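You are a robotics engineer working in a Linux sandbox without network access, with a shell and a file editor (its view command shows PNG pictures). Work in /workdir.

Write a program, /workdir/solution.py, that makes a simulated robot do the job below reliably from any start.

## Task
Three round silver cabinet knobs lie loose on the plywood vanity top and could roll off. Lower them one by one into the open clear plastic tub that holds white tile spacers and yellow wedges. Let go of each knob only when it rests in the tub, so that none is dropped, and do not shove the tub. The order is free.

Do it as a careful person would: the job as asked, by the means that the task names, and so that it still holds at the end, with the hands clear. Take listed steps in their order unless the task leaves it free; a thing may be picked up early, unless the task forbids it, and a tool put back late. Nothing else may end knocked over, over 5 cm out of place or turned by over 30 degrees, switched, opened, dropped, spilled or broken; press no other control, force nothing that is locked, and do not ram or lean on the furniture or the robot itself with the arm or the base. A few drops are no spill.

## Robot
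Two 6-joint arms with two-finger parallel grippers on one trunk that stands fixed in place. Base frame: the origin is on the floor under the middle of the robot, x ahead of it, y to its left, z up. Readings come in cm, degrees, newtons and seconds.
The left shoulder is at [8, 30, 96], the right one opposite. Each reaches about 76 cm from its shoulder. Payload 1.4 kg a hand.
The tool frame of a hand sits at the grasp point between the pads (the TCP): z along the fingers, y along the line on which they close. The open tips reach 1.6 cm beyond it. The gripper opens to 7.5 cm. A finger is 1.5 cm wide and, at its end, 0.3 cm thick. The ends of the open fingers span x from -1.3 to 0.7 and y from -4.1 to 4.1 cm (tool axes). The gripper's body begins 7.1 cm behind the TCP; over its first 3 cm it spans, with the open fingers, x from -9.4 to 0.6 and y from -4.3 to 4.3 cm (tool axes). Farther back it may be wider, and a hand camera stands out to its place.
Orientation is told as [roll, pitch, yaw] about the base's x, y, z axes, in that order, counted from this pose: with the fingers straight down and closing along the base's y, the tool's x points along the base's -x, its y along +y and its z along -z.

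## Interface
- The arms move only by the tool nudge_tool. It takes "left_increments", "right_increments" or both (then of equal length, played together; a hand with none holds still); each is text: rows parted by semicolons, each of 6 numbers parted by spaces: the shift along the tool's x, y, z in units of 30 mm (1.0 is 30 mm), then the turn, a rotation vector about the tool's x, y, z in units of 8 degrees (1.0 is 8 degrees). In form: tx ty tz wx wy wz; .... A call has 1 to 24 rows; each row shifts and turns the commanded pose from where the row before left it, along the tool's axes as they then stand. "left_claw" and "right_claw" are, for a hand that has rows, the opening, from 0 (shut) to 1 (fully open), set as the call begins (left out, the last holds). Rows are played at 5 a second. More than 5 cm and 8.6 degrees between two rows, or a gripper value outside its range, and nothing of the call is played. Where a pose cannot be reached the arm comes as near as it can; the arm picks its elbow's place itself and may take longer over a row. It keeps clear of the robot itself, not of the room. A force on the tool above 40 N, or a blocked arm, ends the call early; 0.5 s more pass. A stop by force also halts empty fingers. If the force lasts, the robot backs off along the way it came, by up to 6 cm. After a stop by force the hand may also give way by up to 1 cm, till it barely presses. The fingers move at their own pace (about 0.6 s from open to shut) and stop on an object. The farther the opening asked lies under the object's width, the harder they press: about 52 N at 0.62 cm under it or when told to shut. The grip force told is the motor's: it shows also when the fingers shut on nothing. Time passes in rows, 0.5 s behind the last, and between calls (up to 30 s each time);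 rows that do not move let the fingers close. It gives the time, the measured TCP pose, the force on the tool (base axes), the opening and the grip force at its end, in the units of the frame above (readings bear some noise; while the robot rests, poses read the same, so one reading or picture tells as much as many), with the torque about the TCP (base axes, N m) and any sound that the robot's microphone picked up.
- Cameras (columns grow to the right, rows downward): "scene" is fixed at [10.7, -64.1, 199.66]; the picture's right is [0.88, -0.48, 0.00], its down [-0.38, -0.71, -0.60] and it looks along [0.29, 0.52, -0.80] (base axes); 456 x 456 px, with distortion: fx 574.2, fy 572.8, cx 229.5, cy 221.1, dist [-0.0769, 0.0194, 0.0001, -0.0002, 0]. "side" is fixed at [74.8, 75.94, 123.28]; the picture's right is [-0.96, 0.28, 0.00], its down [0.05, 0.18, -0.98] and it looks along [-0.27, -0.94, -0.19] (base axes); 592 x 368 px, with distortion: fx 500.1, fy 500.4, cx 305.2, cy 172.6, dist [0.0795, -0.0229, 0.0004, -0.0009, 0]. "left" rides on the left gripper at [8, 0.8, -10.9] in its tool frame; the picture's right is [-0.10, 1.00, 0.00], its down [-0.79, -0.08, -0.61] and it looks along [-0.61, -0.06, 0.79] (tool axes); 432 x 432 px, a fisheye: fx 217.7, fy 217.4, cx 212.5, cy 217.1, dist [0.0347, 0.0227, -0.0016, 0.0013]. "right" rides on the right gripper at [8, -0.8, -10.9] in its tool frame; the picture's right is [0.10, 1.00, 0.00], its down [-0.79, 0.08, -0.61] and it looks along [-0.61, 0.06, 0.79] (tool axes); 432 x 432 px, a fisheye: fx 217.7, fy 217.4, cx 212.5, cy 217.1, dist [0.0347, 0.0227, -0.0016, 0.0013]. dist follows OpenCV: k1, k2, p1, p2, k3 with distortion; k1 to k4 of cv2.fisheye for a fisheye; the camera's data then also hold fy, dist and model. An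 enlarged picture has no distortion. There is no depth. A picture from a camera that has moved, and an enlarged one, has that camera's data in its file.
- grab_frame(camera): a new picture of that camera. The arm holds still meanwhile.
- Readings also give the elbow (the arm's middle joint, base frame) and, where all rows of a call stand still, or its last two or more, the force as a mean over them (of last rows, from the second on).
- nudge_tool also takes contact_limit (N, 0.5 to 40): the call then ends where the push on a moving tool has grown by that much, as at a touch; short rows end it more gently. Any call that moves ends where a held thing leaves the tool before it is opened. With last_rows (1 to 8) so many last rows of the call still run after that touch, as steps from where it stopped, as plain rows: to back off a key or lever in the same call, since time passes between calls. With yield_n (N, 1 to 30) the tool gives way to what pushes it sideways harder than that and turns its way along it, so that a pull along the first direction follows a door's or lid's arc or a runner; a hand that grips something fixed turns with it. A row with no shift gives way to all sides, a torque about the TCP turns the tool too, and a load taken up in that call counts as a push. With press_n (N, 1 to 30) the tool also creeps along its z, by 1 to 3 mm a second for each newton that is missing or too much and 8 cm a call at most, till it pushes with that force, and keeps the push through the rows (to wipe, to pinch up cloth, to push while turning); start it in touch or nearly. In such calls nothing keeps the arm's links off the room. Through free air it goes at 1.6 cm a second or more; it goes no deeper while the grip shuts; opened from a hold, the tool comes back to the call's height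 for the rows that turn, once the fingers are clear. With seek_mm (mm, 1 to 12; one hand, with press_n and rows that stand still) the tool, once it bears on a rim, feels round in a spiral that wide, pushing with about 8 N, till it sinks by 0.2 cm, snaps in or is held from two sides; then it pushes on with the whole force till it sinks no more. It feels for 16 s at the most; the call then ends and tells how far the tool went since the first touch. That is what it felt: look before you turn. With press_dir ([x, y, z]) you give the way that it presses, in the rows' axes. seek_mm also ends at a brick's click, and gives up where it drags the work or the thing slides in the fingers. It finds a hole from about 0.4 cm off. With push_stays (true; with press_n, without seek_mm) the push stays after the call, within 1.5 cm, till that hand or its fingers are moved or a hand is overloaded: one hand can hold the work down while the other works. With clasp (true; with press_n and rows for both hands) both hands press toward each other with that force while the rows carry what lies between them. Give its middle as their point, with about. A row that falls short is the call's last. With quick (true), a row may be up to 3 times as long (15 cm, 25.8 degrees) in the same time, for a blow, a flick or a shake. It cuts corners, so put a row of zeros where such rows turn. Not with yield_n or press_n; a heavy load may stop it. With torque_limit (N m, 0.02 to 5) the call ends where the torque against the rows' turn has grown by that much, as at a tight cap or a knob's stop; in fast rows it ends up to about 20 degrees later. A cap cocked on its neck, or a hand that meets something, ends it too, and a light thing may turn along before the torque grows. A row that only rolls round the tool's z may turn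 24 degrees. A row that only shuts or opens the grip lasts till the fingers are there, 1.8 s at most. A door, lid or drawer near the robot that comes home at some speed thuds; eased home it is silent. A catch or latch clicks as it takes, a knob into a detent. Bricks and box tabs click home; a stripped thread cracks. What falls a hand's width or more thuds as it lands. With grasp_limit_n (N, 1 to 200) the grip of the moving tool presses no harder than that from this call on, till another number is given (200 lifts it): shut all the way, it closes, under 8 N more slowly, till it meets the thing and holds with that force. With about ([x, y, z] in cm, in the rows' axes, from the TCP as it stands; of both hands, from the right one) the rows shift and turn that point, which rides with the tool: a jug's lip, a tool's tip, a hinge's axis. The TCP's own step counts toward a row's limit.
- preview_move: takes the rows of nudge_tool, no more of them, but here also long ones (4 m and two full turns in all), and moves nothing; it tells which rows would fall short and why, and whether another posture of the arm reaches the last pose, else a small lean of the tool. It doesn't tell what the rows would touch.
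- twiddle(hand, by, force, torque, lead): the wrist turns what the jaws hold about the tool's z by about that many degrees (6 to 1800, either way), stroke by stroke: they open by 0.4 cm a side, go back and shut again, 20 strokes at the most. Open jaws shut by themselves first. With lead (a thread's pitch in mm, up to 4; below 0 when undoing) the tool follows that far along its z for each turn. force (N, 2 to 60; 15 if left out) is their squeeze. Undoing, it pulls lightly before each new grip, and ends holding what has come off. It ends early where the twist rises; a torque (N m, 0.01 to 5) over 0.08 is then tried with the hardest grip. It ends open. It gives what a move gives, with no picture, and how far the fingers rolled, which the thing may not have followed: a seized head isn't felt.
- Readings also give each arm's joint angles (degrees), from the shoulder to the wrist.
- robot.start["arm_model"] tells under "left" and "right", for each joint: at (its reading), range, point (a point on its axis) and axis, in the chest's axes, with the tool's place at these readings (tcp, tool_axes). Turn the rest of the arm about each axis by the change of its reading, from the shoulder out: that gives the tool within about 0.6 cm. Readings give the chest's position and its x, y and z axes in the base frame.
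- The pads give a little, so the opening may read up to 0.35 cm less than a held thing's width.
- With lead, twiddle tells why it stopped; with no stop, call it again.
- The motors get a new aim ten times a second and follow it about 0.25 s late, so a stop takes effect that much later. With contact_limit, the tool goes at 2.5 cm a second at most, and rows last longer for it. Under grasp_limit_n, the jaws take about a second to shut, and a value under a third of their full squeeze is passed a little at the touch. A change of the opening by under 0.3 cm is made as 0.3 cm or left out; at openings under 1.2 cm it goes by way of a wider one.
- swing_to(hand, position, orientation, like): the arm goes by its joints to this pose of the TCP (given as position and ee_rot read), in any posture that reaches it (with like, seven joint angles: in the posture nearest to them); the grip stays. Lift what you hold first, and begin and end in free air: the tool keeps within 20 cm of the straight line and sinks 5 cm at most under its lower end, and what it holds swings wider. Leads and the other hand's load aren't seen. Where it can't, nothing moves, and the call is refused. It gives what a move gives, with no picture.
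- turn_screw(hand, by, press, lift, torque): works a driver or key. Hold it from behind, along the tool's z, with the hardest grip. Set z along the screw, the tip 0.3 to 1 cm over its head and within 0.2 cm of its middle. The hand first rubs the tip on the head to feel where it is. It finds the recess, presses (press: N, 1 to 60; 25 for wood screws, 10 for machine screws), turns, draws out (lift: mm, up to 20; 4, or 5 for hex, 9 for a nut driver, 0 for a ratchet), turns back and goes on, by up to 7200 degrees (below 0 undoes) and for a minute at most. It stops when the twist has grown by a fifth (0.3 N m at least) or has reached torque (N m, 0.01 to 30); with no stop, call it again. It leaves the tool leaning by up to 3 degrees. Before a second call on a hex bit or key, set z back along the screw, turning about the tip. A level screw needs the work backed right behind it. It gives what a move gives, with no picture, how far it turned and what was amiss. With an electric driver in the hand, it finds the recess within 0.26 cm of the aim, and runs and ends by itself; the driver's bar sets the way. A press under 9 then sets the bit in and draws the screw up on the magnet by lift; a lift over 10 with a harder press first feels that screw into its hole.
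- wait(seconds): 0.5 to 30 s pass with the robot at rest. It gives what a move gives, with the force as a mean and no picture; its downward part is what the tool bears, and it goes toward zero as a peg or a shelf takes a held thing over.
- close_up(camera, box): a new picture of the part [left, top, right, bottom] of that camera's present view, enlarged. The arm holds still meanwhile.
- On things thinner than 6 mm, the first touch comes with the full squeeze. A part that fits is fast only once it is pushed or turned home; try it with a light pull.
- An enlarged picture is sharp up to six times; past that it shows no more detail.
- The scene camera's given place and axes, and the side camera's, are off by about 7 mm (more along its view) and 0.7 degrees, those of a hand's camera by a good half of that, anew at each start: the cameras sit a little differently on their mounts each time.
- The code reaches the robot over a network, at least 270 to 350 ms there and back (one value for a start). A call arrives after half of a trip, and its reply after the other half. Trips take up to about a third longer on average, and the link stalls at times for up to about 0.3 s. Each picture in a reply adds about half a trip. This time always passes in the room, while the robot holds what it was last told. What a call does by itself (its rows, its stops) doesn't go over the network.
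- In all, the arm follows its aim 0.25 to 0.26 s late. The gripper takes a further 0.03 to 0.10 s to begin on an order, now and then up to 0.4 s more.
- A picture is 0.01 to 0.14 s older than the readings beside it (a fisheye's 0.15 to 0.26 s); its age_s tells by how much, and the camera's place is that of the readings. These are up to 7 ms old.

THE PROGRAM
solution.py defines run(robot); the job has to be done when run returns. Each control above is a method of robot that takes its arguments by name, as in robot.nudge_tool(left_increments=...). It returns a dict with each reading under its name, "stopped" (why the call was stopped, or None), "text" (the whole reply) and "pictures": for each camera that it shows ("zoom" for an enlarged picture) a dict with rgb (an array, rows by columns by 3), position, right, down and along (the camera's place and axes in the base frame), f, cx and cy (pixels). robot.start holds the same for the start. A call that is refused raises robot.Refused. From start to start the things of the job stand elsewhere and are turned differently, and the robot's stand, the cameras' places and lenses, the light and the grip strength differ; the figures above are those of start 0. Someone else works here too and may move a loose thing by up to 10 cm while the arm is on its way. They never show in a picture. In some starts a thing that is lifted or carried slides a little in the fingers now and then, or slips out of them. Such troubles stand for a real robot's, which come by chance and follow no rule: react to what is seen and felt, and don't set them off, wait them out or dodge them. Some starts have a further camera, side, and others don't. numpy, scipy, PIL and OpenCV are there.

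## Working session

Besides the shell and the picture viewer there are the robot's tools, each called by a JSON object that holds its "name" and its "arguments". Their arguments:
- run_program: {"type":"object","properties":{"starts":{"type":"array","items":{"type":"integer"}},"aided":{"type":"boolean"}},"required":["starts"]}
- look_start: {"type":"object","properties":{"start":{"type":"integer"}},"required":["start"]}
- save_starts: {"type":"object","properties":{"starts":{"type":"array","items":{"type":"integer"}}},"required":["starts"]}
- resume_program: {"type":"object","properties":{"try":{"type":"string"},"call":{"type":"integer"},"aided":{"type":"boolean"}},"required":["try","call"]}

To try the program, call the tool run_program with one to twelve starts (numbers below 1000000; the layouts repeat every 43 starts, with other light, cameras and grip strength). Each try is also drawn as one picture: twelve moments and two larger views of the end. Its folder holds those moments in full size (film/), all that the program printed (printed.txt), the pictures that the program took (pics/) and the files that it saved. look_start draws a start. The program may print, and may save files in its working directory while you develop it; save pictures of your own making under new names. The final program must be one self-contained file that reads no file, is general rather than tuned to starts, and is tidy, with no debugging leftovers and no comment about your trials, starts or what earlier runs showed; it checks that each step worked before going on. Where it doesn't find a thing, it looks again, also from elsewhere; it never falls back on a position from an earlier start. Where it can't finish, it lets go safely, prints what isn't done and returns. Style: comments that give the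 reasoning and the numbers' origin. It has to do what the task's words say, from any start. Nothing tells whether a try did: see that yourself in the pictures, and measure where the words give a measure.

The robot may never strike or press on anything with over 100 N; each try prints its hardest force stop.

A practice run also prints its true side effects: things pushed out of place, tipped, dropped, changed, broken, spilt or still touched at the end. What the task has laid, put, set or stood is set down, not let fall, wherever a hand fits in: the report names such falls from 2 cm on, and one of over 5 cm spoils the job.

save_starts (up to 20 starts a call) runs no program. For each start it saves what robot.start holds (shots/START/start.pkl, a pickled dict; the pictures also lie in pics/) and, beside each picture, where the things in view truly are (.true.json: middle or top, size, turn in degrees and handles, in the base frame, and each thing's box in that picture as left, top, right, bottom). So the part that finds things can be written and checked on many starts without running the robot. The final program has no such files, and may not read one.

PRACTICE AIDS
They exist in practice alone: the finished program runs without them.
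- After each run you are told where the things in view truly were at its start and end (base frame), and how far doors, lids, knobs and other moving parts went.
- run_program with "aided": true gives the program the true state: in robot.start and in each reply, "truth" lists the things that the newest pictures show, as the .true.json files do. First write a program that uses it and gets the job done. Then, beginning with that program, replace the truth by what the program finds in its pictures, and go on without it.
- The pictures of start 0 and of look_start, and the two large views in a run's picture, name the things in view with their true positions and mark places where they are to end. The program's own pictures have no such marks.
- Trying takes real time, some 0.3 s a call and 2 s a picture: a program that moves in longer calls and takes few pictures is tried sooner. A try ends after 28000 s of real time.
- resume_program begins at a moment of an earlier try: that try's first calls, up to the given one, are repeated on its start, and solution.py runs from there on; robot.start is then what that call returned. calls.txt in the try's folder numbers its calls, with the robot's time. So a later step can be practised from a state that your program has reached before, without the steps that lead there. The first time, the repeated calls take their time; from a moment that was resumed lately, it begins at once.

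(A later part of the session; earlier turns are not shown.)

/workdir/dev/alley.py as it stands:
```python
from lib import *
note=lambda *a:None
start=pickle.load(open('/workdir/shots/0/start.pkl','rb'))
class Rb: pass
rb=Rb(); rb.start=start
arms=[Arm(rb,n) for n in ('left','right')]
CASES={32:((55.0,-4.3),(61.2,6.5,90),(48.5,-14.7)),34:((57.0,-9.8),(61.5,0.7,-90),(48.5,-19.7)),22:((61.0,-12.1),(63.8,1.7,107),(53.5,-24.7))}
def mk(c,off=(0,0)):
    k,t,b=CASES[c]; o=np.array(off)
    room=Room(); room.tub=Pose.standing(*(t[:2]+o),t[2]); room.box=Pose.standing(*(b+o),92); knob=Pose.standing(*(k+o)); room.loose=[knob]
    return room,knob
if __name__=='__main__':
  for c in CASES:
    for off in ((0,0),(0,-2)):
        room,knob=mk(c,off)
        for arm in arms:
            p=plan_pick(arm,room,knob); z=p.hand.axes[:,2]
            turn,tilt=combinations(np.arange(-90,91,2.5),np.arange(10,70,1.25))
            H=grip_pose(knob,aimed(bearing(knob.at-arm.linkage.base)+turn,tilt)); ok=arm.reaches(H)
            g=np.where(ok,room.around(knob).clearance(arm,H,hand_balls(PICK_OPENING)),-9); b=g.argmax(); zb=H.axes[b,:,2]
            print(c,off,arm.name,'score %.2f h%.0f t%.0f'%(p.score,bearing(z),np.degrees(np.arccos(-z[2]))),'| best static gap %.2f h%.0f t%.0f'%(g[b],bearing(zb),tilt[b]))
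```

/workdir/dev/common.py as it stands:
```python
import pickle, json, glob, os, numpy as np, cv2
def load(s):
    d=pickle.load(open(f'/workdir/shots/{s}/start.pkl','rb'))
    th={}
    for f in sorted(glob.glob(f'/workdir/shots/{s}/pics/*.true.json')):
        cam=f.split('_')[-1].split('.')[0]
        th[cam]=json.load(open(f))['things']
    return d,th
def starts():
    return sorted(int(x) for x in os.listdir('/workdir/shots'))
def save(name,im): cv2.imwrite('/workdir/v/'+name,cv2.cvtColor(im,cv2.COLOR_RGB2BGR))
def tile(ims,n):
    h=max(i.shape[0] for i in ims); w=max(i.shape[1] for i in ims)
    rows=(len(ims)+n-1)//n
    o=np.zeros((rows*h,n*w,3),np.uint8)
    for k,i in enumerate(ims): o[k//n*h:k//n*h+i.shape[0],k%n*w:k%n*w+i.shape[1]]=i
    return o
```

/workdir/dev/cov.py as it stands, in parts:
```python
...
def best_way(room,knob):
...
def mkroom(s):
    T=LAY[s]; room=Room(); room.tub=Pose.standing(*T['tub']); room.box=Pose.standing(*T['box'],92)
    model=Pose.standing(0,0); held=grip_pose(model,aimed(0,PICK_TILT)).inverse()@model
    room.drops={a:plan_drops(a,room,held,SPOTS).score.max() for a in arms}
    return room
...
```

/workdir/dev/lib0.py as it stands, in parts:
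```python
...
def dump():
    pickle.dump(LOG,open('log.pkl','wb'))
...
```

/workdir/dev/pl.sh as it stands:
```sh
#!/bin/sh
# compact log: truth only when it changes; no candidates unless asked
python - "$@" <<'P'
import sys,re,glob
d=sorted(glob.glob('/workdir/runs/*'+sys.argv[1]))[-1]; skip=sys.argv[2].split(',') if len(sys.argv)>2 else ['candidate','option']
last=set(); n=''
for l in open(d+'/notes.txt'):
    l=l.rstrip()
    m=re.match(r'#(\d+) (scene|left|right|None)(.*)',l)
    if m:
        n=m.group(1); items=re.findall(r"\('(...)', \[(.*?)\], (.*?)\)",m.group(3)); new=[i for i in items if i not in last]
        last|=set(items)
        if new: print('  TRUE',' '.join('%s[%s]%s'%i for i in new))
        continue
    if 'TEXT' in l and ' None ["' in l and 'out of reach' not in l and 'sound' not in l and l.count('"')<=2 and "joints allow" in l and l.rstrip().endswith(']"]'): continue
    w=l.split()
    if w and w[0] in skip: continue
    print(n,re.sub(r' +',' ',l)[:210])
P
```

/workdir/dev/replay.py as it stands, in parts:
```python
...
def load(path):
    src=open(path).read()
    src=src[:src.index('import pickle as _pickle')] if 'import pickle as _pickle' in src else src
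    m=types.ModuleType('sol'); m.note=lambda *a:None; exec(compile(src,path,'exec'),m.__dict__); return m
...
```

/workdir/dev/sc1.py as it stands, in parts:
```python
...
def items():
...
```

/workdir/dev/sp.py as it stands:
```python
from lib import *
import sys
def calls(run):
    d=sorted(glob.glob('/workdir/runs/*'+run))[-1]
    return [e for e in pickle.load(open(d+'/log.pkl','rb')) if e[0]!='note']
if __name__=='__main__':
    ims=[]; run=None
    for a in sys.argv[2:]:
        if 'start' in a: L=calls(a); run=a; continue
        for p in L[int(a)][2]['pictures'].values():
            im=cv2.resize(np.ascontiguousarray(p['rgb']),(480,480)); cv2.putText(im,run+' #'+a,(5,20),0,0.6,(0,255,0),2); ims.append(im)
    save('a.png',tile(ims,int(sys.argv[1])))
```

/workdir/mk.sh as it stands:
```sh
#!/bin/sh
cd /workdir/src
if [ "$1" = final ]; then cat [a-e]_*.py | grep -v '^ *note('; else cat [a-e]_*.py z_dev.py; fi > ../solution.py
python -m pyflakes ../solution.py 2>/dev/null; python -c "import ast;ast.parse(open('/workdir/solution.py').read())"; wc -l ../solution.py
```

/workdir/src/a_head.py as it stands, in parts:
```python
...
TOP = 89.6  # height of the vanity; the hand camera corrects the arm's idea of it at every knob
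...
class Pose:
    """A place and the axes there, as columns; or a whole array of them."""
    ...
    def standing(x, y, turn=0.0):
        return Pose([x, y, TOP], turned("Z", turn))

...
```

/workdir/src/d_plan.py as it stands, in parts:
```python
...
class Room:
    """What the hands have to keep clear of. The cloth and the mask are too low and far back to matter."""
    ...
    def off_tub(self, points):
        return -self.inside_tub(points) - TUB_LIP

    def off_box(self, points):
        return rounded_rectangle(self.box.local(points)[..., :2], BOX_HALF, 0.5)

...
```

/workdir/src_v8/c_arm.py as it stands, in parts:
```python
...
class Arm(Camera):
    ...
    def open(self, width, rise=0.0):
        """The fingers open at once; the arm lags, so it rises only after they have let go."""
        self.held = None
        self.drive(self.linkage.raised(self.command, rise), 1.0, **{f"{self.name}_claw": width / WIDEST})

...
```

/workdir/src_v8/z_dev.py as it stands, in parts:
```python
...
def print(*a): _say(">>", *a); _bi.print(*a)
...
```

```bash
cd /workdir; for s in 38 81 124; do echo == $s; dev/pl.sh 069_start$s candidate,lower,via,drawn,look,held,shut,eased,opened,drop,rim,stayed | grep -v "tub sight" | awk '/pick left .* [1-9]$/ {p=1} p&&n<42 {print; n++}' | cut -c1-170; done
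```

```text
== 38
14  pick left <[ 58.8 -14.71 90.74] h-36 t54.0> 0.22 3
19  sight left <[ 56.36 -15.17 91.57] yaw0 ax[-3.1 3.6]> 0.57 <[ 56.48 -9.01 103.52] h-36 t59.7>
19  learnt [ 1.7 0.45 -1.7 ] [-1.6 3.35 0.73]
19  pick left <[ 58.77 -14.77 90.74] h-39 t54.0> 0.32 3
22  sight left <[ 57.35 -14.05 89.76] yaw0 ax[-0.7 0.7]> 0.65 <[ 58.63 -14.65 97.21] h-39 t58.8>
22  learnt [ 1.95 0.31 -1.87] [-1.92 4.08 0.82]
23  sight left <[ 57.51 -14.12 89.61] yaw0 ax[-0.2 0.2]> 0.65 <[ 58.88 -14.8 97.04] h-39 t58.1>
23  pick left <[ 58.74 -14.74 90.74] h-39 t54.0> 0.32 3
28  sight left <[ 57.53 -14.07 89.75] yaw0 ax[-0.1 0.2]> 0.63 <[ 58.73 -14.8 94.86] h-39 t57.4>
31  sight left <[ 57.51 -14.06 89.42] yaw-0 ax[-0. 0.]> 0.61 <[ 58.66 -14.76 93.89] h-39 t56.5>
31  hook <[ 1.78 0.26 -0.42] h-161 t54.0> [0.04 0.03 0.04] [ 0.02 -0.06 -0.56]
  TRUE cab[54.9, -12.4, 90.8]0
36  sight left <[ 56.17 -13.23 89.67] yaw-0 ax[-0.9 0.7]> 0.45 <[ 57.43 -14.01 90.76] h-39 t55.0>
36  raked [-1.49 0.11 -1.07] [-0.5 0.23 -0.56]
  TRUE cab[53.5, -11.6, 90.8]0
38  sight left <[ 54.72 -12.43 89.58] yaw-0 ax[-0.1 -0. ]> 0.43 <[ 56.02 -13.24 90.63] h-39 t53.7>
38  raked [-1.52 0.11 -1.05] [-0.43 0.15 -0.44]
  TRUE cab[52.1, -11.1, 90.8]0
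40  sight left <[ 53.44 -11.91 89.57] yaw-0 ax[-0.1 -0. ]> 0.38 <[ 54.71 -12.7 90.61] h-39 t53.5>
40  raked [-1.5 0.11 -1.04] [-0.37 0.23 -0.3 ]
  TRUE cab[50.8, -10.4, 90.8]0
42  sight left <[ 52.07 -11.18 89.6 ] yaw-0 ax[0. 0.1]> 0.38 <[ 53.36 -11.97 90.64] h-39 t53.5>
42  raked [-1.52 0.11 -1.05] [-0.3 0.27 -0.2 ]
  TRUE cab[49.6, -9.5, 90.8]0
44  sight left <[ 50.82 -10.36 89.59] yaw-0 ax[0. 0.1]> 0.38 <[ 52.08 -11.13 90.69] h-39 t53.7>
44  raked [-1.48 0.11 -1.09] [-0.28 0.16 -0.14]
  TRUE cab[48.4, -9.0, 90.8]0
46  sight left <[49.57 -9.87 89.59] yaw-0 ax[0.1 0. ]> 0.39 <[ 50.79 -10.62 90.74] h-39 t53.6>
46  raked [-1.43 0.1 -1.14] [-0.3 0.24 -0.13]
  TRUE cab[48.4, -9.0, 90.9]0
53  box <[ 50. -20.75 89.6 ] yaw95 ax[0. 0.]> 0.64
54  tub scene <[62.89 1.72 89.6 ] yaw170 ax[0. 0.]> 0.57
57  ways <[50.15 1.97 89.6 ] yaw-0 ax[ 0. -0.]> [('l', None, 1.94), ('r', None, 0.45)]
57  ways <[49.7 -9.92 89.6 ] yaw0 ax[0. 0.]> [('l', None, 1.01), ('r', None, 0.08)]
57  ways <[43.54 2.67 89.6 ] yaw-0 ax[ 0. -0.]> [('l', None, 1.94), ('r', None, 0.46)]
57  task <[50.15 1.97 89.6 ] yaw-0 ax[ 0. -0.]> left None [ 0. -1.6 2.98] 0 63.08
57  task <[49.7 -9.92 89.6 ] yaw0 ax[0. 0.]> left None [0. 2.4 2.88] 0 64.27
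57  task <[43.54 2.67 89.6 ] yaw-0 ax[ 0. -0.]> left None [-3.75 2.4 2.98] 0 67.83
57  pick left <[43.48 2.71 89.6 ] h-36 t40.0> 2.50 0
57  pick left <[43.48 2.71 89.6 ] h-36 t40.0> 2.50 0
61  sight left <[43.91 2.89 89.1 ] yaw-0 ax[-0.1 -1.6]> 0.64 <[43.58 2.79 95.6 ] h-35 t47.6>
61  learnt [ 1.58 0.24 -1.38] [-1.75 4.56 0.19]
== 81
15  pick left <[ 57.98 -14.51 90.74] h-39 t54.0> 0.17 3
19  sight left <[ 56.39 -15.25 91.43] yaw0 ax[-2.7 3.7]> 0.55 <[ 56.13 -8.76 103.3 ] h-38 t59.9>
19  learnt [ 0.81 0.76 -1.51] [-1.62 3.2 0.88]
19  pick left <[ 57.98 -14.51 90.74] h-40 t51.6> 0.17 3
21  sight left <[ 56.63 -13.83 89.84] yaw0 ax[-0.5 0.7]> 0.63 <[ 58.15 -14.63 97.53] h-40 t57.3>
21  learnt [ 0.97 0.65 -1.76] [-1.94 3.82 1.03]
22  sight left <[ 56.73 -13.85 89.6 ] yaw-0 ax[-0.1 0.2]> 0.61 <[ 58.32 -14.73 97.27] h-40 t56.6>
22  pick left <[ 57.95 -14.48 90.74] h-39 t54.0> 0.20 3
24  sight left <[ 56.71 -13.85 89.73] yaw0 ax[-0.3 0.2]> 0.55 <[ 58.05 -14.4 92.52] h-39 t55.2>
26  sight left <[ 56.68 -13.86 89.6 ] yaw-0 ax[-0.1 0.1]> 0.51 <[ 58.08 -14.59 92.33] h-39 t55.3>
26  hook <[ 1.77 0.32 -0.36] h-161 t54.1> [-0.04 0.01 0.09] [-0.12 -0.1 -1.03]
  TRUE cab[54.7, -12.3, 90.8]0
36  sight left <[ 55.2 -12.88 89.56] yaw0 ax[-0.7 0.8]> 0.48 <[ 56.54 -13.72 90.48] h-39 t54.6>
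36  raked [-1.59 0.13 -0.89] [-0.44 -0.07 0.22]
  TRUE cab[53.4, -11.8, 90.8]0
38  sight left <[ 53.86 -12.31 89.55] yaw0 ax[ 0.4 -0.6]> 0.44 <[ 55.18 -13.12 90.57] h-39 t53.2>
38  raked [-1.53 0.11 -1.03] [-0.34 -0.07 0.39]
  TRUE cab[52.3, -11.2, 90.8]0
40  sight left <[ 52.74 -11.75 89.56] yaw0 ax[ 0.5 -0.2]> 0.41 <[ 53.86 -12.41 90.77] h-39 t53.7>
40  raked [-1.29 0.07 -1.22] [-0.27 -0.09 0.36]
  TRUE cab[51.2, -10.6, 90.8]0
42  sight left <[ 51.6 -11.13 89.59] yaw0 ax[ 0.2 -0.1]> 0.43 <[ 52.62 -11.72 90.93] h-39 t54.3>
42  raked [-1.18 0.06 -1.34] [-0.29 -0.1 0.18]
  TRUE cab[50.0, -10.1, 90.8]0
44  sight left <[ 50.4 -10.65 89.58] yaw0 ax[-0.1 0. ]> 0.45 <[ 51.34 -11.18 90.99] h-39 t55.0>
44  raked [-1.08 0.04 -1.41] [-0.37 0.05 -0.06]
  TRUE cab[48.7, -9.4, 90.8]0
47  sight left <[49.09 -9.88 89.61] yaw0 ax[-0.2 0.1]> 0.46 <[ 50.06 -10.44 91.01] h-39 t55.4>
47  raked [-1.12 0.05 -1.4 ] [-0.6 0.24 -0.53]
  TRUE cab[48.7, -9.4, 90.9]0
55  box <[ 49. -20.25 89.6 ] yaw95 ax[0. 0.]> 0.52
56  tub scene <[62.37 1.66 89.6 ] yaw169 ax[0. 0.]> 0.67
59  ways <[49.64 2.18 89.6 ] yaw-0 ax[ 0. -0.]> [('l', None, 1.94), ('r', None, 0.43)]
59  ways <[43.03 3.02 89.6 ] yaw0 ax[0. 0.]> [('l', None, 1.94), ('r', None, 0.45)]
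59  ways <[49.33 -9.92 89.6 ] yaw0 ax[0. 0.]> [('l', None, 0.86), ('r', None, -0.35)]
59  task <[49.64 2.18 89.6 ] yaw-0 ax[ 0. -0.]> left None [ 0. -2.4 2.97] 0 62.49
59  task <[43.03 3.02 89.6 ] yaw0 ax[0. 0.]> left None [-3.75 2.4 2.98] 0 67.38
59  task <[49.33 -9.92 89.6 ] yaw0 ax[0. 0.]> left None [0. 1.6 2.9] 0 63.56
59  pick left <[42.97 3.06 89.6 ] h-36 t40.0> 2.50 0
59  pick left <[42.97 3.06 89.6 ] h-36 t40.0> 2.50 0
63  sight left <[43.12 3.16 89.13] yaw-0 ax[-0.3 -1.1]> 0.58 <[43.06 3.18 95.72] h-36 t47.7>
63  learnt [ 0.91 0.61 -1.29] [-1.66 3.94 0.54]
== 124
```

```bash
cd /workdir/dev; cat > cw.py <<'E'
from lib import *
LAY=pickle.load(open('lay.pkl','rb'))
seen=set()
for d in sorted(glob.glob('/workdir/runs/0*')):
    if int(os.path.basename(d)[:3])<27 or not os.path.exists(d+'/log.pkl'): continue
    s=int(d.split('start')[1]); T=LAY[s%43]
    try: L=pickle.load(open(d+'/log.pkl','rb'))
    except Exception: continue
    room=Room(); room.tub=Pose.standing(*T['tub']); room.box=Pose.standing(*T['box'],92)
    known=[k[:2] for k in T['knobs']]; touched=False
    for e in L[1:]:
        if e[0]=='note':
            if e[1] in('shut','rim','hook'): touched=True
            if e[1]=='stowed': touched=False
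            continue
        for t in (e[2].get('truth') or []) if e[2].get('pictures') else []:
            if 'cabinet knob' in t['name'] and abs(t['centre'][2]-90.85)<0.2:
                c=np.array(t['centre'][:2]); dd=[np.linalg.norm(c-k) for k in known]
                if min(dd)>3 and not touched and t['tilt']<5 and (s,) not in seen:
                    seen.add((s,)); k=known[int(np.argmin(dd))]
                    p=np.r_[c,90]
                    print(s,s%43,'from',k,'to',c,'d',(c-k),'%.1f'%min(dd),'boxframe',c-T['box'],'b%.1f t%.1f'%(room.off_box(p),room.off_tub(p)))
                if min(dd)>0.5: known.append(c)
E
OMP_NUM_THREADS=1 python cw.py
```

```text
10 10 from [ 43.6 -14. ] to [ 47.8 -10.8] d [4.2 3.2] 5.3 boxframe [ 4.3 13.9] b8.6 t6.9
13 13 from [46.1  0.2] to [48.3  6.3] d [2.2 6.1] 6.5 boxframe [-5.2 31. ] b26.0 t8.1
43 0 from [ 46.7 -11.1] to [53.6 -9. ] d [6.9 2.1] 7.2 boxframe [ 0.1 10.7] b5.5 t9.3
55 12 from [51.5 21.9] to [45.9 18.1] d [-5.6 -3.8] 6.8 boxframe [-2.6 37.8] b32.7 t13.7
62 19 from [47.4  0.4] to [53.   7.7] d [5.6 7.3] 9.2 boxframe [-0.5 27.4] b22.2 t3.5
105 19 from [47.4 18.4] to [47.6  9.7] d [ 0.2 -8.7] 8.7 boxframe [-5.9 29.4] b24.4 t9.2
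95 9 from [41.1  3.1] to [45.9 -2.5] d [ 4.8 -5.6] 7.4 boxframe [-2.6 27.2] b22.1 t9.8
44 1 from [50.3 -3.7] to [43.5 -9.8] d [-6.8 -6.1] 9.1 boxframe [-5.   9.9] b4.9 t11.2
45 2 from [ 47.2 -10. ] to [55.9 -7.2] d [8.7 2.8] 9.1 boxframe [ 7.4 12.5] b8.0 t3.9
46 3 from [55.8 34.2] to [60.1 42. ] d [4.3 7.8] 8.9 boxframe [11.6 56.7] b52.0 t24.7
47 4 from [51.5 26.7] to [54.3 32.5] d [2.8 5.8] 6.4 boxframe [10.8 52.2] b47.4 t26.6
49 6 from [53.6 -7.6] to [ 58.6 -11.7] d [ 5.  -4.1] 6.5 boxframe [5.1 8. ] b3.0 t4.2
58 15 from [48.4 -7.3] to [45.5 -0.7] d [-2.9  6.6] 7.2 boxframe [-3. 19.] b13.9 t6.2
60 17 from [55.5 14.7] to [58.8 20.2] d [3.3 5.5] 6.4 boxframe [10.3 44.9] b40.1 t17.6
61 18 from [48.8 29.8] to [53.6 26.5] d [ 4.8 -3.3] 5.8 boxframe [ 5.1 46.2] b40.9 t16.7
102 16 from [51.5 21.1] to [59.4 22.9] d [7.9 1.8] 8.1 boxframe [ 5.9 47.6] b42.3 t21.1
130 1 from [47.3 20.5] to [52.3 22.2] d [5.  1.7] 5.3 boxframe [ 3.8 41.9] b36.6 t14.6
138 9 from [41.1  3.1] to [41.9 -4.7] d [ 0.8 -7.8] 7.8 boxframe [-6.6 25. ] b20.1 t13.7
99 13 from [ 54.5 -16.2] to [ 54.6 -10.8] d [0.1 5.4] 5.4 boxframe [ 1.1 13.9] b8.7 t5.0
22 22 from [ 61.  -12.1] to [ 53.9 -11.7] d [-7.1  0.4] 7.1 boxframe [ 0.4 13. ] b7.8 t6.9
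111 25 from [53.6 20. ] to [50.8 24.4] d [-2.8  4.4] 5.2 boxframe [ 2.3 39.1] b33.8 t17.2
64 21 from [42.5 -0.8] to [45.1 -5.6] d [ 2.6 -4.8] 5.5 boxframe [ 1.6 14.1] b8.8 t5.9
134 5 from [41.7 18.3] to [45.8 18.5] d [4.1 0.2] 4.1 boxframe [-2.7 33.2] b28.1 t13.6
154 25 from [56.  26.3] to [48.7 27.1] d [-7.3  0.8] 7.3 boxframe [ 0.2 41.8] b36.6 t20.2
98 12 from [ 41.1 -14.1] to [ 45.4 -11.3] d [4.3 2.8] 5.1 boxframe [-3.1  8.4] b3.3 t10.6
219 4 from [51.5 26.7] to [46.9 31.3] d [-4.6  4.6] 6.5 boxframe [ 3.4 51. ] b45.7 t26.9
224 9 from [59.9 15.5] to [53.1 22.3] d [-6.8  6.8] 9.6 boxframe [ 4.6 52. ] b46.7 t17.2
231 16 from [51.5 21.1] to [56.9 17.1] d [ 5.4 -4. ] 6.7 boxframe [ 3.4 41.8] b36.5 t16.1
234 19 from [62.9 11.7] to [53.2 10.2] d [-9.7 -1.5] 9.8 boxframe [-0.3 29.9] b24.7 t4.5
238 23 from [38.9  7.8] to [41.2 15.9] d [2.3 8.1] 8.4 boxframe [-2.3 40.6] b35.5 t11.9
108 22 from [46.8 -6.1] to [ 48.7 -15. ] d [ 1.9 -8.9] 9.1 boxframe [-4.8  9.7] b4.7 t12.8
236 21 from [39.7 31.4] to [46.9 35.6] d [7.2 4.2] 8.3 boxframe [ 3.4 55.3] b50.0 t25.8
135 6 from [53.6 -7.6] to [49.7  0. ] d [-3.9  7.6] 8.5 boxframe [-3.8 19.7] b14.6 t8.2
145 16 from [51.5 21.1] to [58.9 19.7] d [ 7.4 -1.4] 7.5 boxframe [ 5.4 44.4] b39.1 t18.1
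```

```bash
cd /workdir/dev; cat > mc.py <<'E'
from cov import *
part=int(sys.argv[1]); rng=np.random.default_rng(part); out=[]
for s in range(part,43,2):
    if s==26: continue
    room=mkroom(s); n=0
    while n<40:
        xy=np.array([rng.uniform(-7.5,12.8),rng.uniform(5,57)]) if n>=20 else np.array([rng.uniform(2,12.8),rng.uniform(3,16)])
        k=Pose.standing(*(room.box.at[:2]+xy)); room.loose=[k]
        if room.off_box(k.at)<3 or room.off_tub(k.at)<3:
            n+=0.02; continue
        w,sc=best_way(room,k); out.append((s,n>=20,*xy,w,sc,room.off_box(k.at),room.off_tub(k.at))); n+=1
pickle.dump(out,open(f'/tmp/mc{part}.pkl','wb'))
E
(OMP_NUM_THREADS=1 python mc.py 0 2>&1 | tail -3 &  OMP_NUM_THREADS=1 python mc.py 1 2>&1 | tail -3; wait); python - <<'E'
import pickle,numpy as np,collections
o=pickle.load(open('/tmp/mc0.pkl','rb'))+pickle.load(open('/tmp/mc1.pkl','rb'))
for g in (False,True):
    a=[x for x in o if x[1]==g]; sc=np.array([x[5] for x in a])
    print('general' if g else 'hard',len(a),'none %.3f'%np.mean(~np.isfinite(sc)),'<-1 %.3f'%np.mean(sc<-1),'<-.5 %.3f'%np.mean(sc<-.5),'<0 %.3f'%np.mean(sc<0),collections.Counter(x[4] for x in a))
for x in sorted(o,key=lambda x:x[3]):
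    if not np.isfinite(x[5]): print(x[0],x[1],'(%.1f %.1f) b%.1f t%.1f'%(x[2],x[3],x[6],x[7]),end=' | ')
E
```

```text
hard 806 none 0.270 <-1 0.344 <-.5 0.421 <0 0.521 Counter({'L': 288, 'R': 217, 'r': 193, 's': 108})
general 834 none 0.004 <-1 0.010 <-.5 0.011 <0 0.016 Counter({'L': 565, 'R': 193, 'p': 49, 'r': 19, 's': 8})
6 False (11.3 3.0) b7.0 t8.5 | 37 False (12.3 3.0) b8.1 t4.7 | 37 False (7.3 3.0) b3.1 t5.6 | 0 False (10.8 3.0) b6.6 t14.4 | 12 False (9.5 3.0) b5.3 t9.1 | 27 False (7.6 3.0) b3.4 t4.9 | 42 False (12.6 3.1) b8.4 t8.0 | 17 False (9.9 3.1) b5.7 t4.9 | 33 False (8.0 3.1) b3.8 t12.8 | 39 False (10.3 3.1) b6.1 t5.4 | 29 False (11.5 3.1) b7.3 t4.3 | 19 False (7.7 3.1) b3.5 t10.5 | 38 False (7.5 3.1) b3.3 t11.6 | 17 False (10.3 3.1) b6.1 t4.8 | 28 False (9.0 3.2) b4.8 t9.9 | 28 False (8.5 3.2) b4.3 t9.9 | 37 False (9.1 3.2) b4.9 t5.1 | 6 False (12.7 3.2) b8.5 t8.6 | 25 False (9.6 3.2) b5.4 t3.3 | 2 False (9.8 3.2) b5.6 t12.9 | 10 False (8.5 3.2) b4.4 t16.2 | 16 False (8.8 3.2) b4.6 t6.8 | 25 False (8.8 3.2) b4.6 t3.2 | 15 False (7.8 3.3) b3.6 t8.7 | 15 False (8.7 3.3) b4.5 t8.7 | 8 False (8.0 3.3) b3.9 t8.6 | 29 False (12.4 3.3) b8.2 t4.5 | 29 False (11.3 3.3) b7.1 t4.1 | 16 False (12.3 3.3) b8.1 t5.8 | 40 False (9.5 3.3) b5.3 t4.6 | 4 False (7.5 3.3) b3.3 t3.6 | 38 False (9.6 3.3) b5.4 t11.0 | 29 False (8.4 3.3) b4.2 t3.7 | 29 False (11.1 3.3) b6.9 t4.0 | 1 False (8.4 3.3) b4.2 t9.8 | 34 False (10.4 3.3) b6.2 t9.8 | 19 False (10.7 3.3) b6.5 t10.3 | 37 False (7.9 3.3) b3.7 t5.2 | 33 False (9.5 3.3) b5.3 t12.4 | 29 False (8.7 3.3) b4.5 t3.7 | 15 False (7.6 3.3) b3.4 t8.6 | 12 False (8.1 3.4) b3.9 t8.7 | 1 False (7.9 3.4) b3.7 t9.7 | 23 False (7.9 3.4) b3.7 t14.8 | 25 False (9.4 3.4) b5.2 t3.2 | 2 False (8.6 3.4) b4.4 t12.7 | 40 False (10.3 3.4) b6.1 t4.6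 | 16 False (7.3 3.4) b3.1 t7.0 | 41 False (7.3 3.4) b3.1 t12.1 | 0 False (11.3 3.4) b7.1 t13.9 | 25 False (9.6 3.4) b5.4 t3.1 | 42 False (12.2 3.5) b8.0 t7.5 | 37 False (8.8 3.5) b4.6 t4.9 | 19 False (8.5 3.5) b4.3 t10.1 | 5 False (7.4 3.5) b3.2 t5.4 | 5 False (8.6 3.5) b4.4 t5.0 | 39 False (10.0 3.5) b5.9 t4.9 | 29 False (12.2 3.5) b8.0 t4.2 | 39 False (10.1 3.5) b5.9 t4.9 | 37 False (11.1 3.5) b6.9 t4.4 | 13 False (9.1 3.5) b4.9 t10.5 | 17 False (8.5 3.5) b4.3 t4.6 | 16 False (9.8 3.6) b5.6 t6.2 | 25 False (10.2 3.6) b6.0 t3.1 | 40 False (9.8 3.6) b5.6 t4.4 | 5 False (8.9 3.6) b4.7 t4.9 | 18 False (7.5 3.6) b3.4 t9.9 | 37 False (10.0 3.6) b5.8 t4.5 | 37 False (10.7 3.6) b6.5 t4.4 | 34 False (9.2 3.6) b5.1 t9.5 | 29 False (11.8 3.7) b7.6 t3.9 | 9 False (7.3 3.7) b3.1 t15.9 | 27 False (9.5 3.7) b5.4 t4.2 | 37 False (8.6 3.7) b4.4 t4.7 | 29 False (12.6 3.7) b8.4 t4.2 | 15 False (9.6 3.7) b5.4 t8.3 | 17 False (9.9 3.8) b5.7 t4.2 | 42 False (11.4 3.8) b7.2 t7.1 | 11 False (7.7 3.8) b3.6 t9.3 | 29 False (7.2 3.8) b3.0 t3.5 | 37 False (9.6 3.8) b5.4 t4.4 | 40 False (9.3 3.8) b5.1 t4.1 | 15 False (9.2 3.8) b5.0 t8.2 | 29 False (9.0 3.9) b4.8 t3.1 | 27 False (7.3 3.9) b3.1 t4.0 | 29 False (9.3 3.9) b5.2 t3.1 | 12 False (7.8 3.9) b3.7 t8.2 | 6 False (10.2 4.0) b6.0 t7.3 | 37 False (10.2 4.0) b6.0 t4.1 | 37 False (7.8 4.0) b3.7 t4.6 | 16 False (8.2 4.0) b4.0 t6.2 | 37 False (10.8 4.0) b6.6 t4.0 | 37 False (8.4 4.1) b4.3 t4.4 | 7 False (12.3 4.1) b8.2 t11.9 | 17 False (9.7 4.1) b5.6 t3.9 | 29 False (7.7 4.1) b3.6 t3.1 | 6 False (7.5 4.1) b3.3 t7.1 | 17 False (11.6 4.1) b7.4 t4.0 | 42 False (7.5 4.1) b3.3 t6.6 | 39 False (10.2 4.2) b6.0 t4.3 | 42 False (8.2 4.2) b4.0 t6.4 | 28 False (7.7 4.2) b3.5 t8.9 | 40 False (10.4 4.2) b6.2 t3.9 | 37 False (11.5 4.2) b7.3 t3.7 | 39 False (10.9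 4.3) b6.7 t4.3 | 40 False (9.1 4.3) b5.0 t3.6 | 34 False (8.3 4.3) b4.1 t8.8 | 39 False (7.9 4.4) b3.7 t3.9 | 36 False (9.0 4.4) b4.8 t6.0 | 29 False (11.5 4.4) b7.3 t3.2 | 40 False (7.8 4.4) b3.6 t3.7 | 37 False (7.8 4.4) b3.7 t4.2 | 42 False (11.9 4.4) b7.8 t6.5 | 16 False (8.2 4.4) b4.0 t5.8 | 16 False (12.6 4.4) b8.4 t4.6 | 1 False (7.6 4.5) b3.4 t8.6 | 40 False (7.6 4.6) b3.4 t3.5 | 16 False (7.8 4.6) b3.7 t5.7 | 29 False (12.1 4.6) b7.9 t3.2 | 37 False (9.3 4.6) b5.1 t3.7 | 27 False (8.2 4.6) b4.0 t3.3 | 39 False (9.6 4.6) b5.5 t3.8 | 5 False (10.1 4.6) b5.9 t3.5 | 28 False (9.9 4.7) b5.8 t8.4 | 19 False (9.3 4.7) b5.2 t8.9 | 5 False (7.6 4.7) b3.5 t4.2 | 39 False (8.1 4.7) b4.0 t3.6 | 18 False (8.1 4.7) b4.0 t8.9 | 29 False (12.8 4.7) b8.6 t3.4 | 5 False (9.9 4.7) b5.7 t3.5 | 5 False (8.2 4.7) b4.1 t4.0 | 40 False (9.2 4.8) b5.1 t3.2 | 39 False (8.2 4.8) b4.1 t3.5 | 34 False (7.7 4.8) b3.6 t8.3 | 40 False (10.4 4.9) b6.2 t3.1 | 40 False (9.9 5.0) b5.7 t3.0 | 34 False (10.5 5.0) b6.4 t8.1 | 15 False (9.2 5.0) b5.1 t7.1 | 12 False (10.6 5.0) b6.4 t7.3 | 37 False (9.9 5.0) b5.8 t3.2 | 5 False (7.8 5.1) b3.6 t3.8 | 19 False (11.9 5.1) b7.8 t8.5 | 39 False (8.5 5.1) b4.4 t3.2 | 40 False (10.7 5.1) b6.6 t3.1 | 37 False (7.6 5.1) b3.5 t3.5 | 7 False (12.1 5.1) b7.9 t10.9 | 17 False (7.6 5.1) b3.5 t3.4 | 1 False (10.9 5.1) b6.8 t8.0 | 39 False (7.2 5.2) b3.1 t3.2 | 6 False (8.0 5.3) b3.8 t5.9 | 0 False (9.9 5.3) b5.8 t12.2 | 5 False (7.4 5.3) b3.3 t3.6 | 40 False (11.3 5.4) b7.2 t3.0 | 36 False (10.2 5.4) b6.1 t5.2 | 19 True (11.1 5.4) b7.0 t8.2 | 17 False (8.0 5.4) b3.9 t3.0 | 6 False (7.4 5.4) b3.3 t5.8 | 28 False (11.1 5.4) b7.0 t7.7 | 15 False (10.5 5.6) b6.4 t6.5 | 7 False (9.7 5.6) b5.6 t10.2 | 16 False (9.0 5.6) b5.0 t4.4 | 5 False (7.4 5.7) b3.3 t3.3 | 28 False (7.9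 5.7) b3.8 t7.4 | 19 False (8.4 5.7) b4.4 t7.9 | 16 False (12.3 5.7) b8.2 t3.5 | 36 False (10.9 5.7) b6.8 t5.1 | 1 False (10.3 5.8) b6.2 t7.3 | 42 False (10.6 5.8) b6.6 t5.0 | 6 False (9.0 5.8) b4.9 t5.4 | 18 False (9.1 5.8) b5.0 t8.0 | 42 False (9.4 5.8) b5.3 t4.8 | 34 False (8.6 5.8) b4.5 t7.3 | 16 False (11.1 5.9) b7.0 t3.6 | 15 True (8.4 5.9) b4.3 t6.1 | 16 False (10.4 6.0) b6.4 t3.7 | 28 False (11.3 6.0) b7.3 t7.1 | 42 False (9.7 6.0) b5.7 t4.6 | 16 False (9.1 6.0) b5.1 t4.0 | 19 False (7.9 6.1) b3.9 t7.5 | 42 False (9.1 6.1) b5.1 t4.5 | 1 False (9.1 6.2) b5.2 t6.9 | 36 True (11.1 6.2) b7.1 t4.6 | 6 False (8.8 6.3) b4.9 t4.9 | 12 False (9.9 6.4) b5.9 t5.8 | 36 False (8.8 6.5) b4.9 t3.9 | 16 False (7.9 6.5) b4.1 t3.8 | 16 False (9.1 6.6) b5.2 t3.4 | 1 False (10.1 6.6) b6.2 t6.5 | 36 False (8.1 6.8) b4.4 t3.6 | 16 False (7.9 6.8) b4.2 t3.6 | 6 False (8.8 6.9) b5.1 t4.3 | 15 False (8.0 7.1) b4.4 t4.9 | 42 False (8.8 7.1) b5.1 t3.5 | 36 False (8.2 7.1) b4.6 t3.3 | 6 False (10.3 7.2) b6.6 t4.1 | 15 False (11.4 7.3) b7.6 t4.8 | 19 False (8.3 7.3) b4.7 t6.3 | 36 False (8.8 7.3) b5.2 t3.1 | 12 False (10.7 7.3) b7.0 t5.1 | 36 False (9.3 7.3) b5.7 t3.1 | 6 False (12.0 7.4) b8.2 t4.4 | 36 False (11.4 7.4) b7.7 t3.5 | 28 False (10.2 7.4) b6.6 t5.7 | 12 False (10.2 7.5) b6.6 t4.8 | 36 False (10.9 7.6) b7.3 t3.2 | 19 False (10.8 7.7) b7.2 t5.9 | 7 False (12.3 7.7) b8.7 t8.3 | 16 False (6.5 7.7) b3.6 t3.0 | 7 False (12.6 7.8) b8.9 t8.3 | 36 False (11.1 7.9) b7.6 t3.0 | 20 False (12.2 8.0) b8.6 t4.4 | 19 False (10.9 8.0) b7.4 t5.6 | 6 False (11.8 8.2) b8.4 t3.5 | 15 False (7.8 8.5) b5.1 t3.5 | 19 False (9.4 8.7) b6.5 t4.9 | 20 False (12.5 8.7) b9.2 t3.7 | 28 False (12.1 8.8) b8.9 t4.3 | 19 False (9.2 9.0) b6.5 t4.6 | 1 False (11.1 9.6) b8.3 t3.5 | 28 False (12.2 9.7) b9.3 t3.4 | 28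 False (12.0 10.0) b9.3 t3.1 | 
```

```bash
cd /workdir/dev; python - <<'E'
from common import *
for s in starts():
    d,th=load(s); done=False
    for cam,T in th.items():
        for t in T:
            if t['name'].startswith('screw box'): print(s,cam,{k:v for k,v in t.items() if k!='box'}); done=True
    if done and s>7: break
E
python sp.py 2 069_start38 12 28 31 36 2>&1 | tail -1
```

```text
22 left {'name': 'screw box', 'centre': [53.5, -24.7, 98.0], 'size': [9.8, 7.8, 16.8], 'yaw': -88.0, 'tilt': 0, 'foot_top_z': [89.6, 106.4]}
22 right {'name': 'screw box', 'centre': [53.5, -24.7, 98.0], 'size': [9.8, 7.8, 16.8], 'yaw': -88.0, 'tilt': 0, 'foot_top_z': [89.6, 106.4]}
22 scene {'name': 'screw box', 'centre': [53.5, -24.7, 98.0], 'size': [9.8, 7.8, 16.8], 'yaw': -88.0, 'tilt': 0, 'foot_top_z': [89.6, 106.4]}
22 side {'name': 'screw box', 'centre': [53.5, -24.7, 98.0], 'size': [9.8, 7.8, 16.8], 'yaw': -88.0, 'tilt': 0, 'foot_top_z': [89.6, 106.4]}
```

View /workdir/v/a.png

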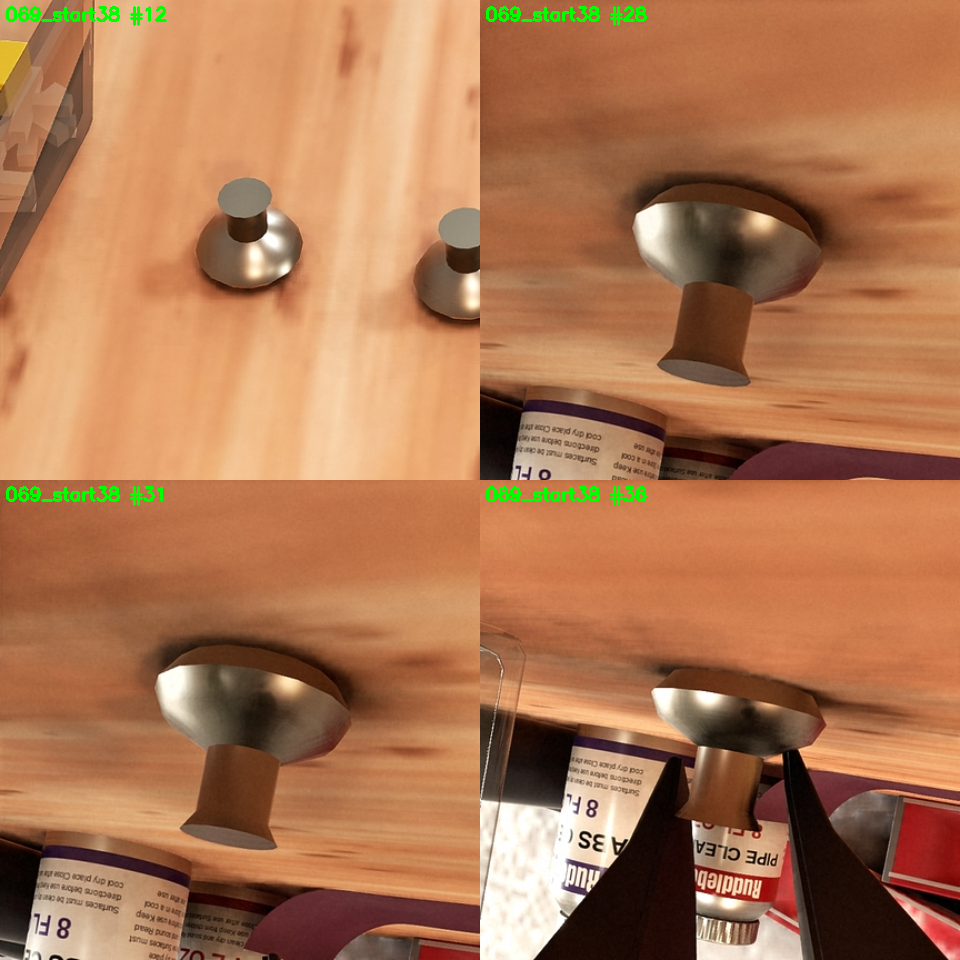

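```bash
cd /workdir/dev; cat > mc2.py <<'E'
import cov
from cov import *
part=int(sys.argv[1]); rng=np.random.default_rng(5); out=[]
import lib
extra=[0,0.35,0.8]
base=Room.off_box
for s in range(43):
    if s==26: continue
    room=mkroom(s); n=0
    while n<6:
        xy=np.array([rng.uniform(5,12.8),rng.uniform(5.3,12)])
        k=Pose.standing(*(room.box.at[:2]+xy)); room.loose=[k]
        if base(room,k.at)<3 or room.off_tub(k.at)<3:
            n+=0.1; continue
        n+=1
        if s%2!=part: continue
        r=[]
        for e in extra:
            Room.off_box=lambda self,p: base(self,p)+e*(np.asarray(p)[...,2]-TOP<14)
            r.append(best_way(room,k)[1])
        out.append((s,*xy,*r))
pickle.dump(out,open(f'/tmp/mc{part}.pkl','wb'))
E
(OMP_NUM_THREADS=1 python mc2.py 0 2>&1 | tail -3 &  OMP_NUM_THREADS=1 python mc2.py 1 2>&1 | tail -3; wait); python - <<'E'
import pickle,numpy as np,collections
o=np.array(pickle.load(open('/tmp/mc0.pkl','rb'))+pickle.load(open('/tmp/mc1.pkl','rb')))
for c in (3,4,5):
    sc=o[:,c]; print(len(o),'none %.3f'%np.mean(~np.isfinite(sc)),'<-1 %.3f'%np.mean(sc<-1),'<-.5 %.3f'%np.mean(sc<-.5),'<0 %.3f'%np.mean(sc<0))
E
```

```text
190 none 0.179 <-1 0.300 <-.5 0.395 <0 0.516
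190 none 0.158 <-1 0.253 <-.5 0.368 <0 0.500
190 none 0.137 <-1 0.242 <-.5 0.353 <0 0.479
```

```bash
cd /workdir && ./mk.sh final && awk 'length>120 {print FILENAME": "FNR": "length}' solution.py; wc -l solution.py; grep -n -i "note\|trial\|debug\|start [0-9]" solution.py | head; python -m pyflakes solution.py 2>&1 | head
```

```text
1742 ../solution.py
solution.py: 78: 121
1742 solution.py
python3.13: No module named pyflakes
```

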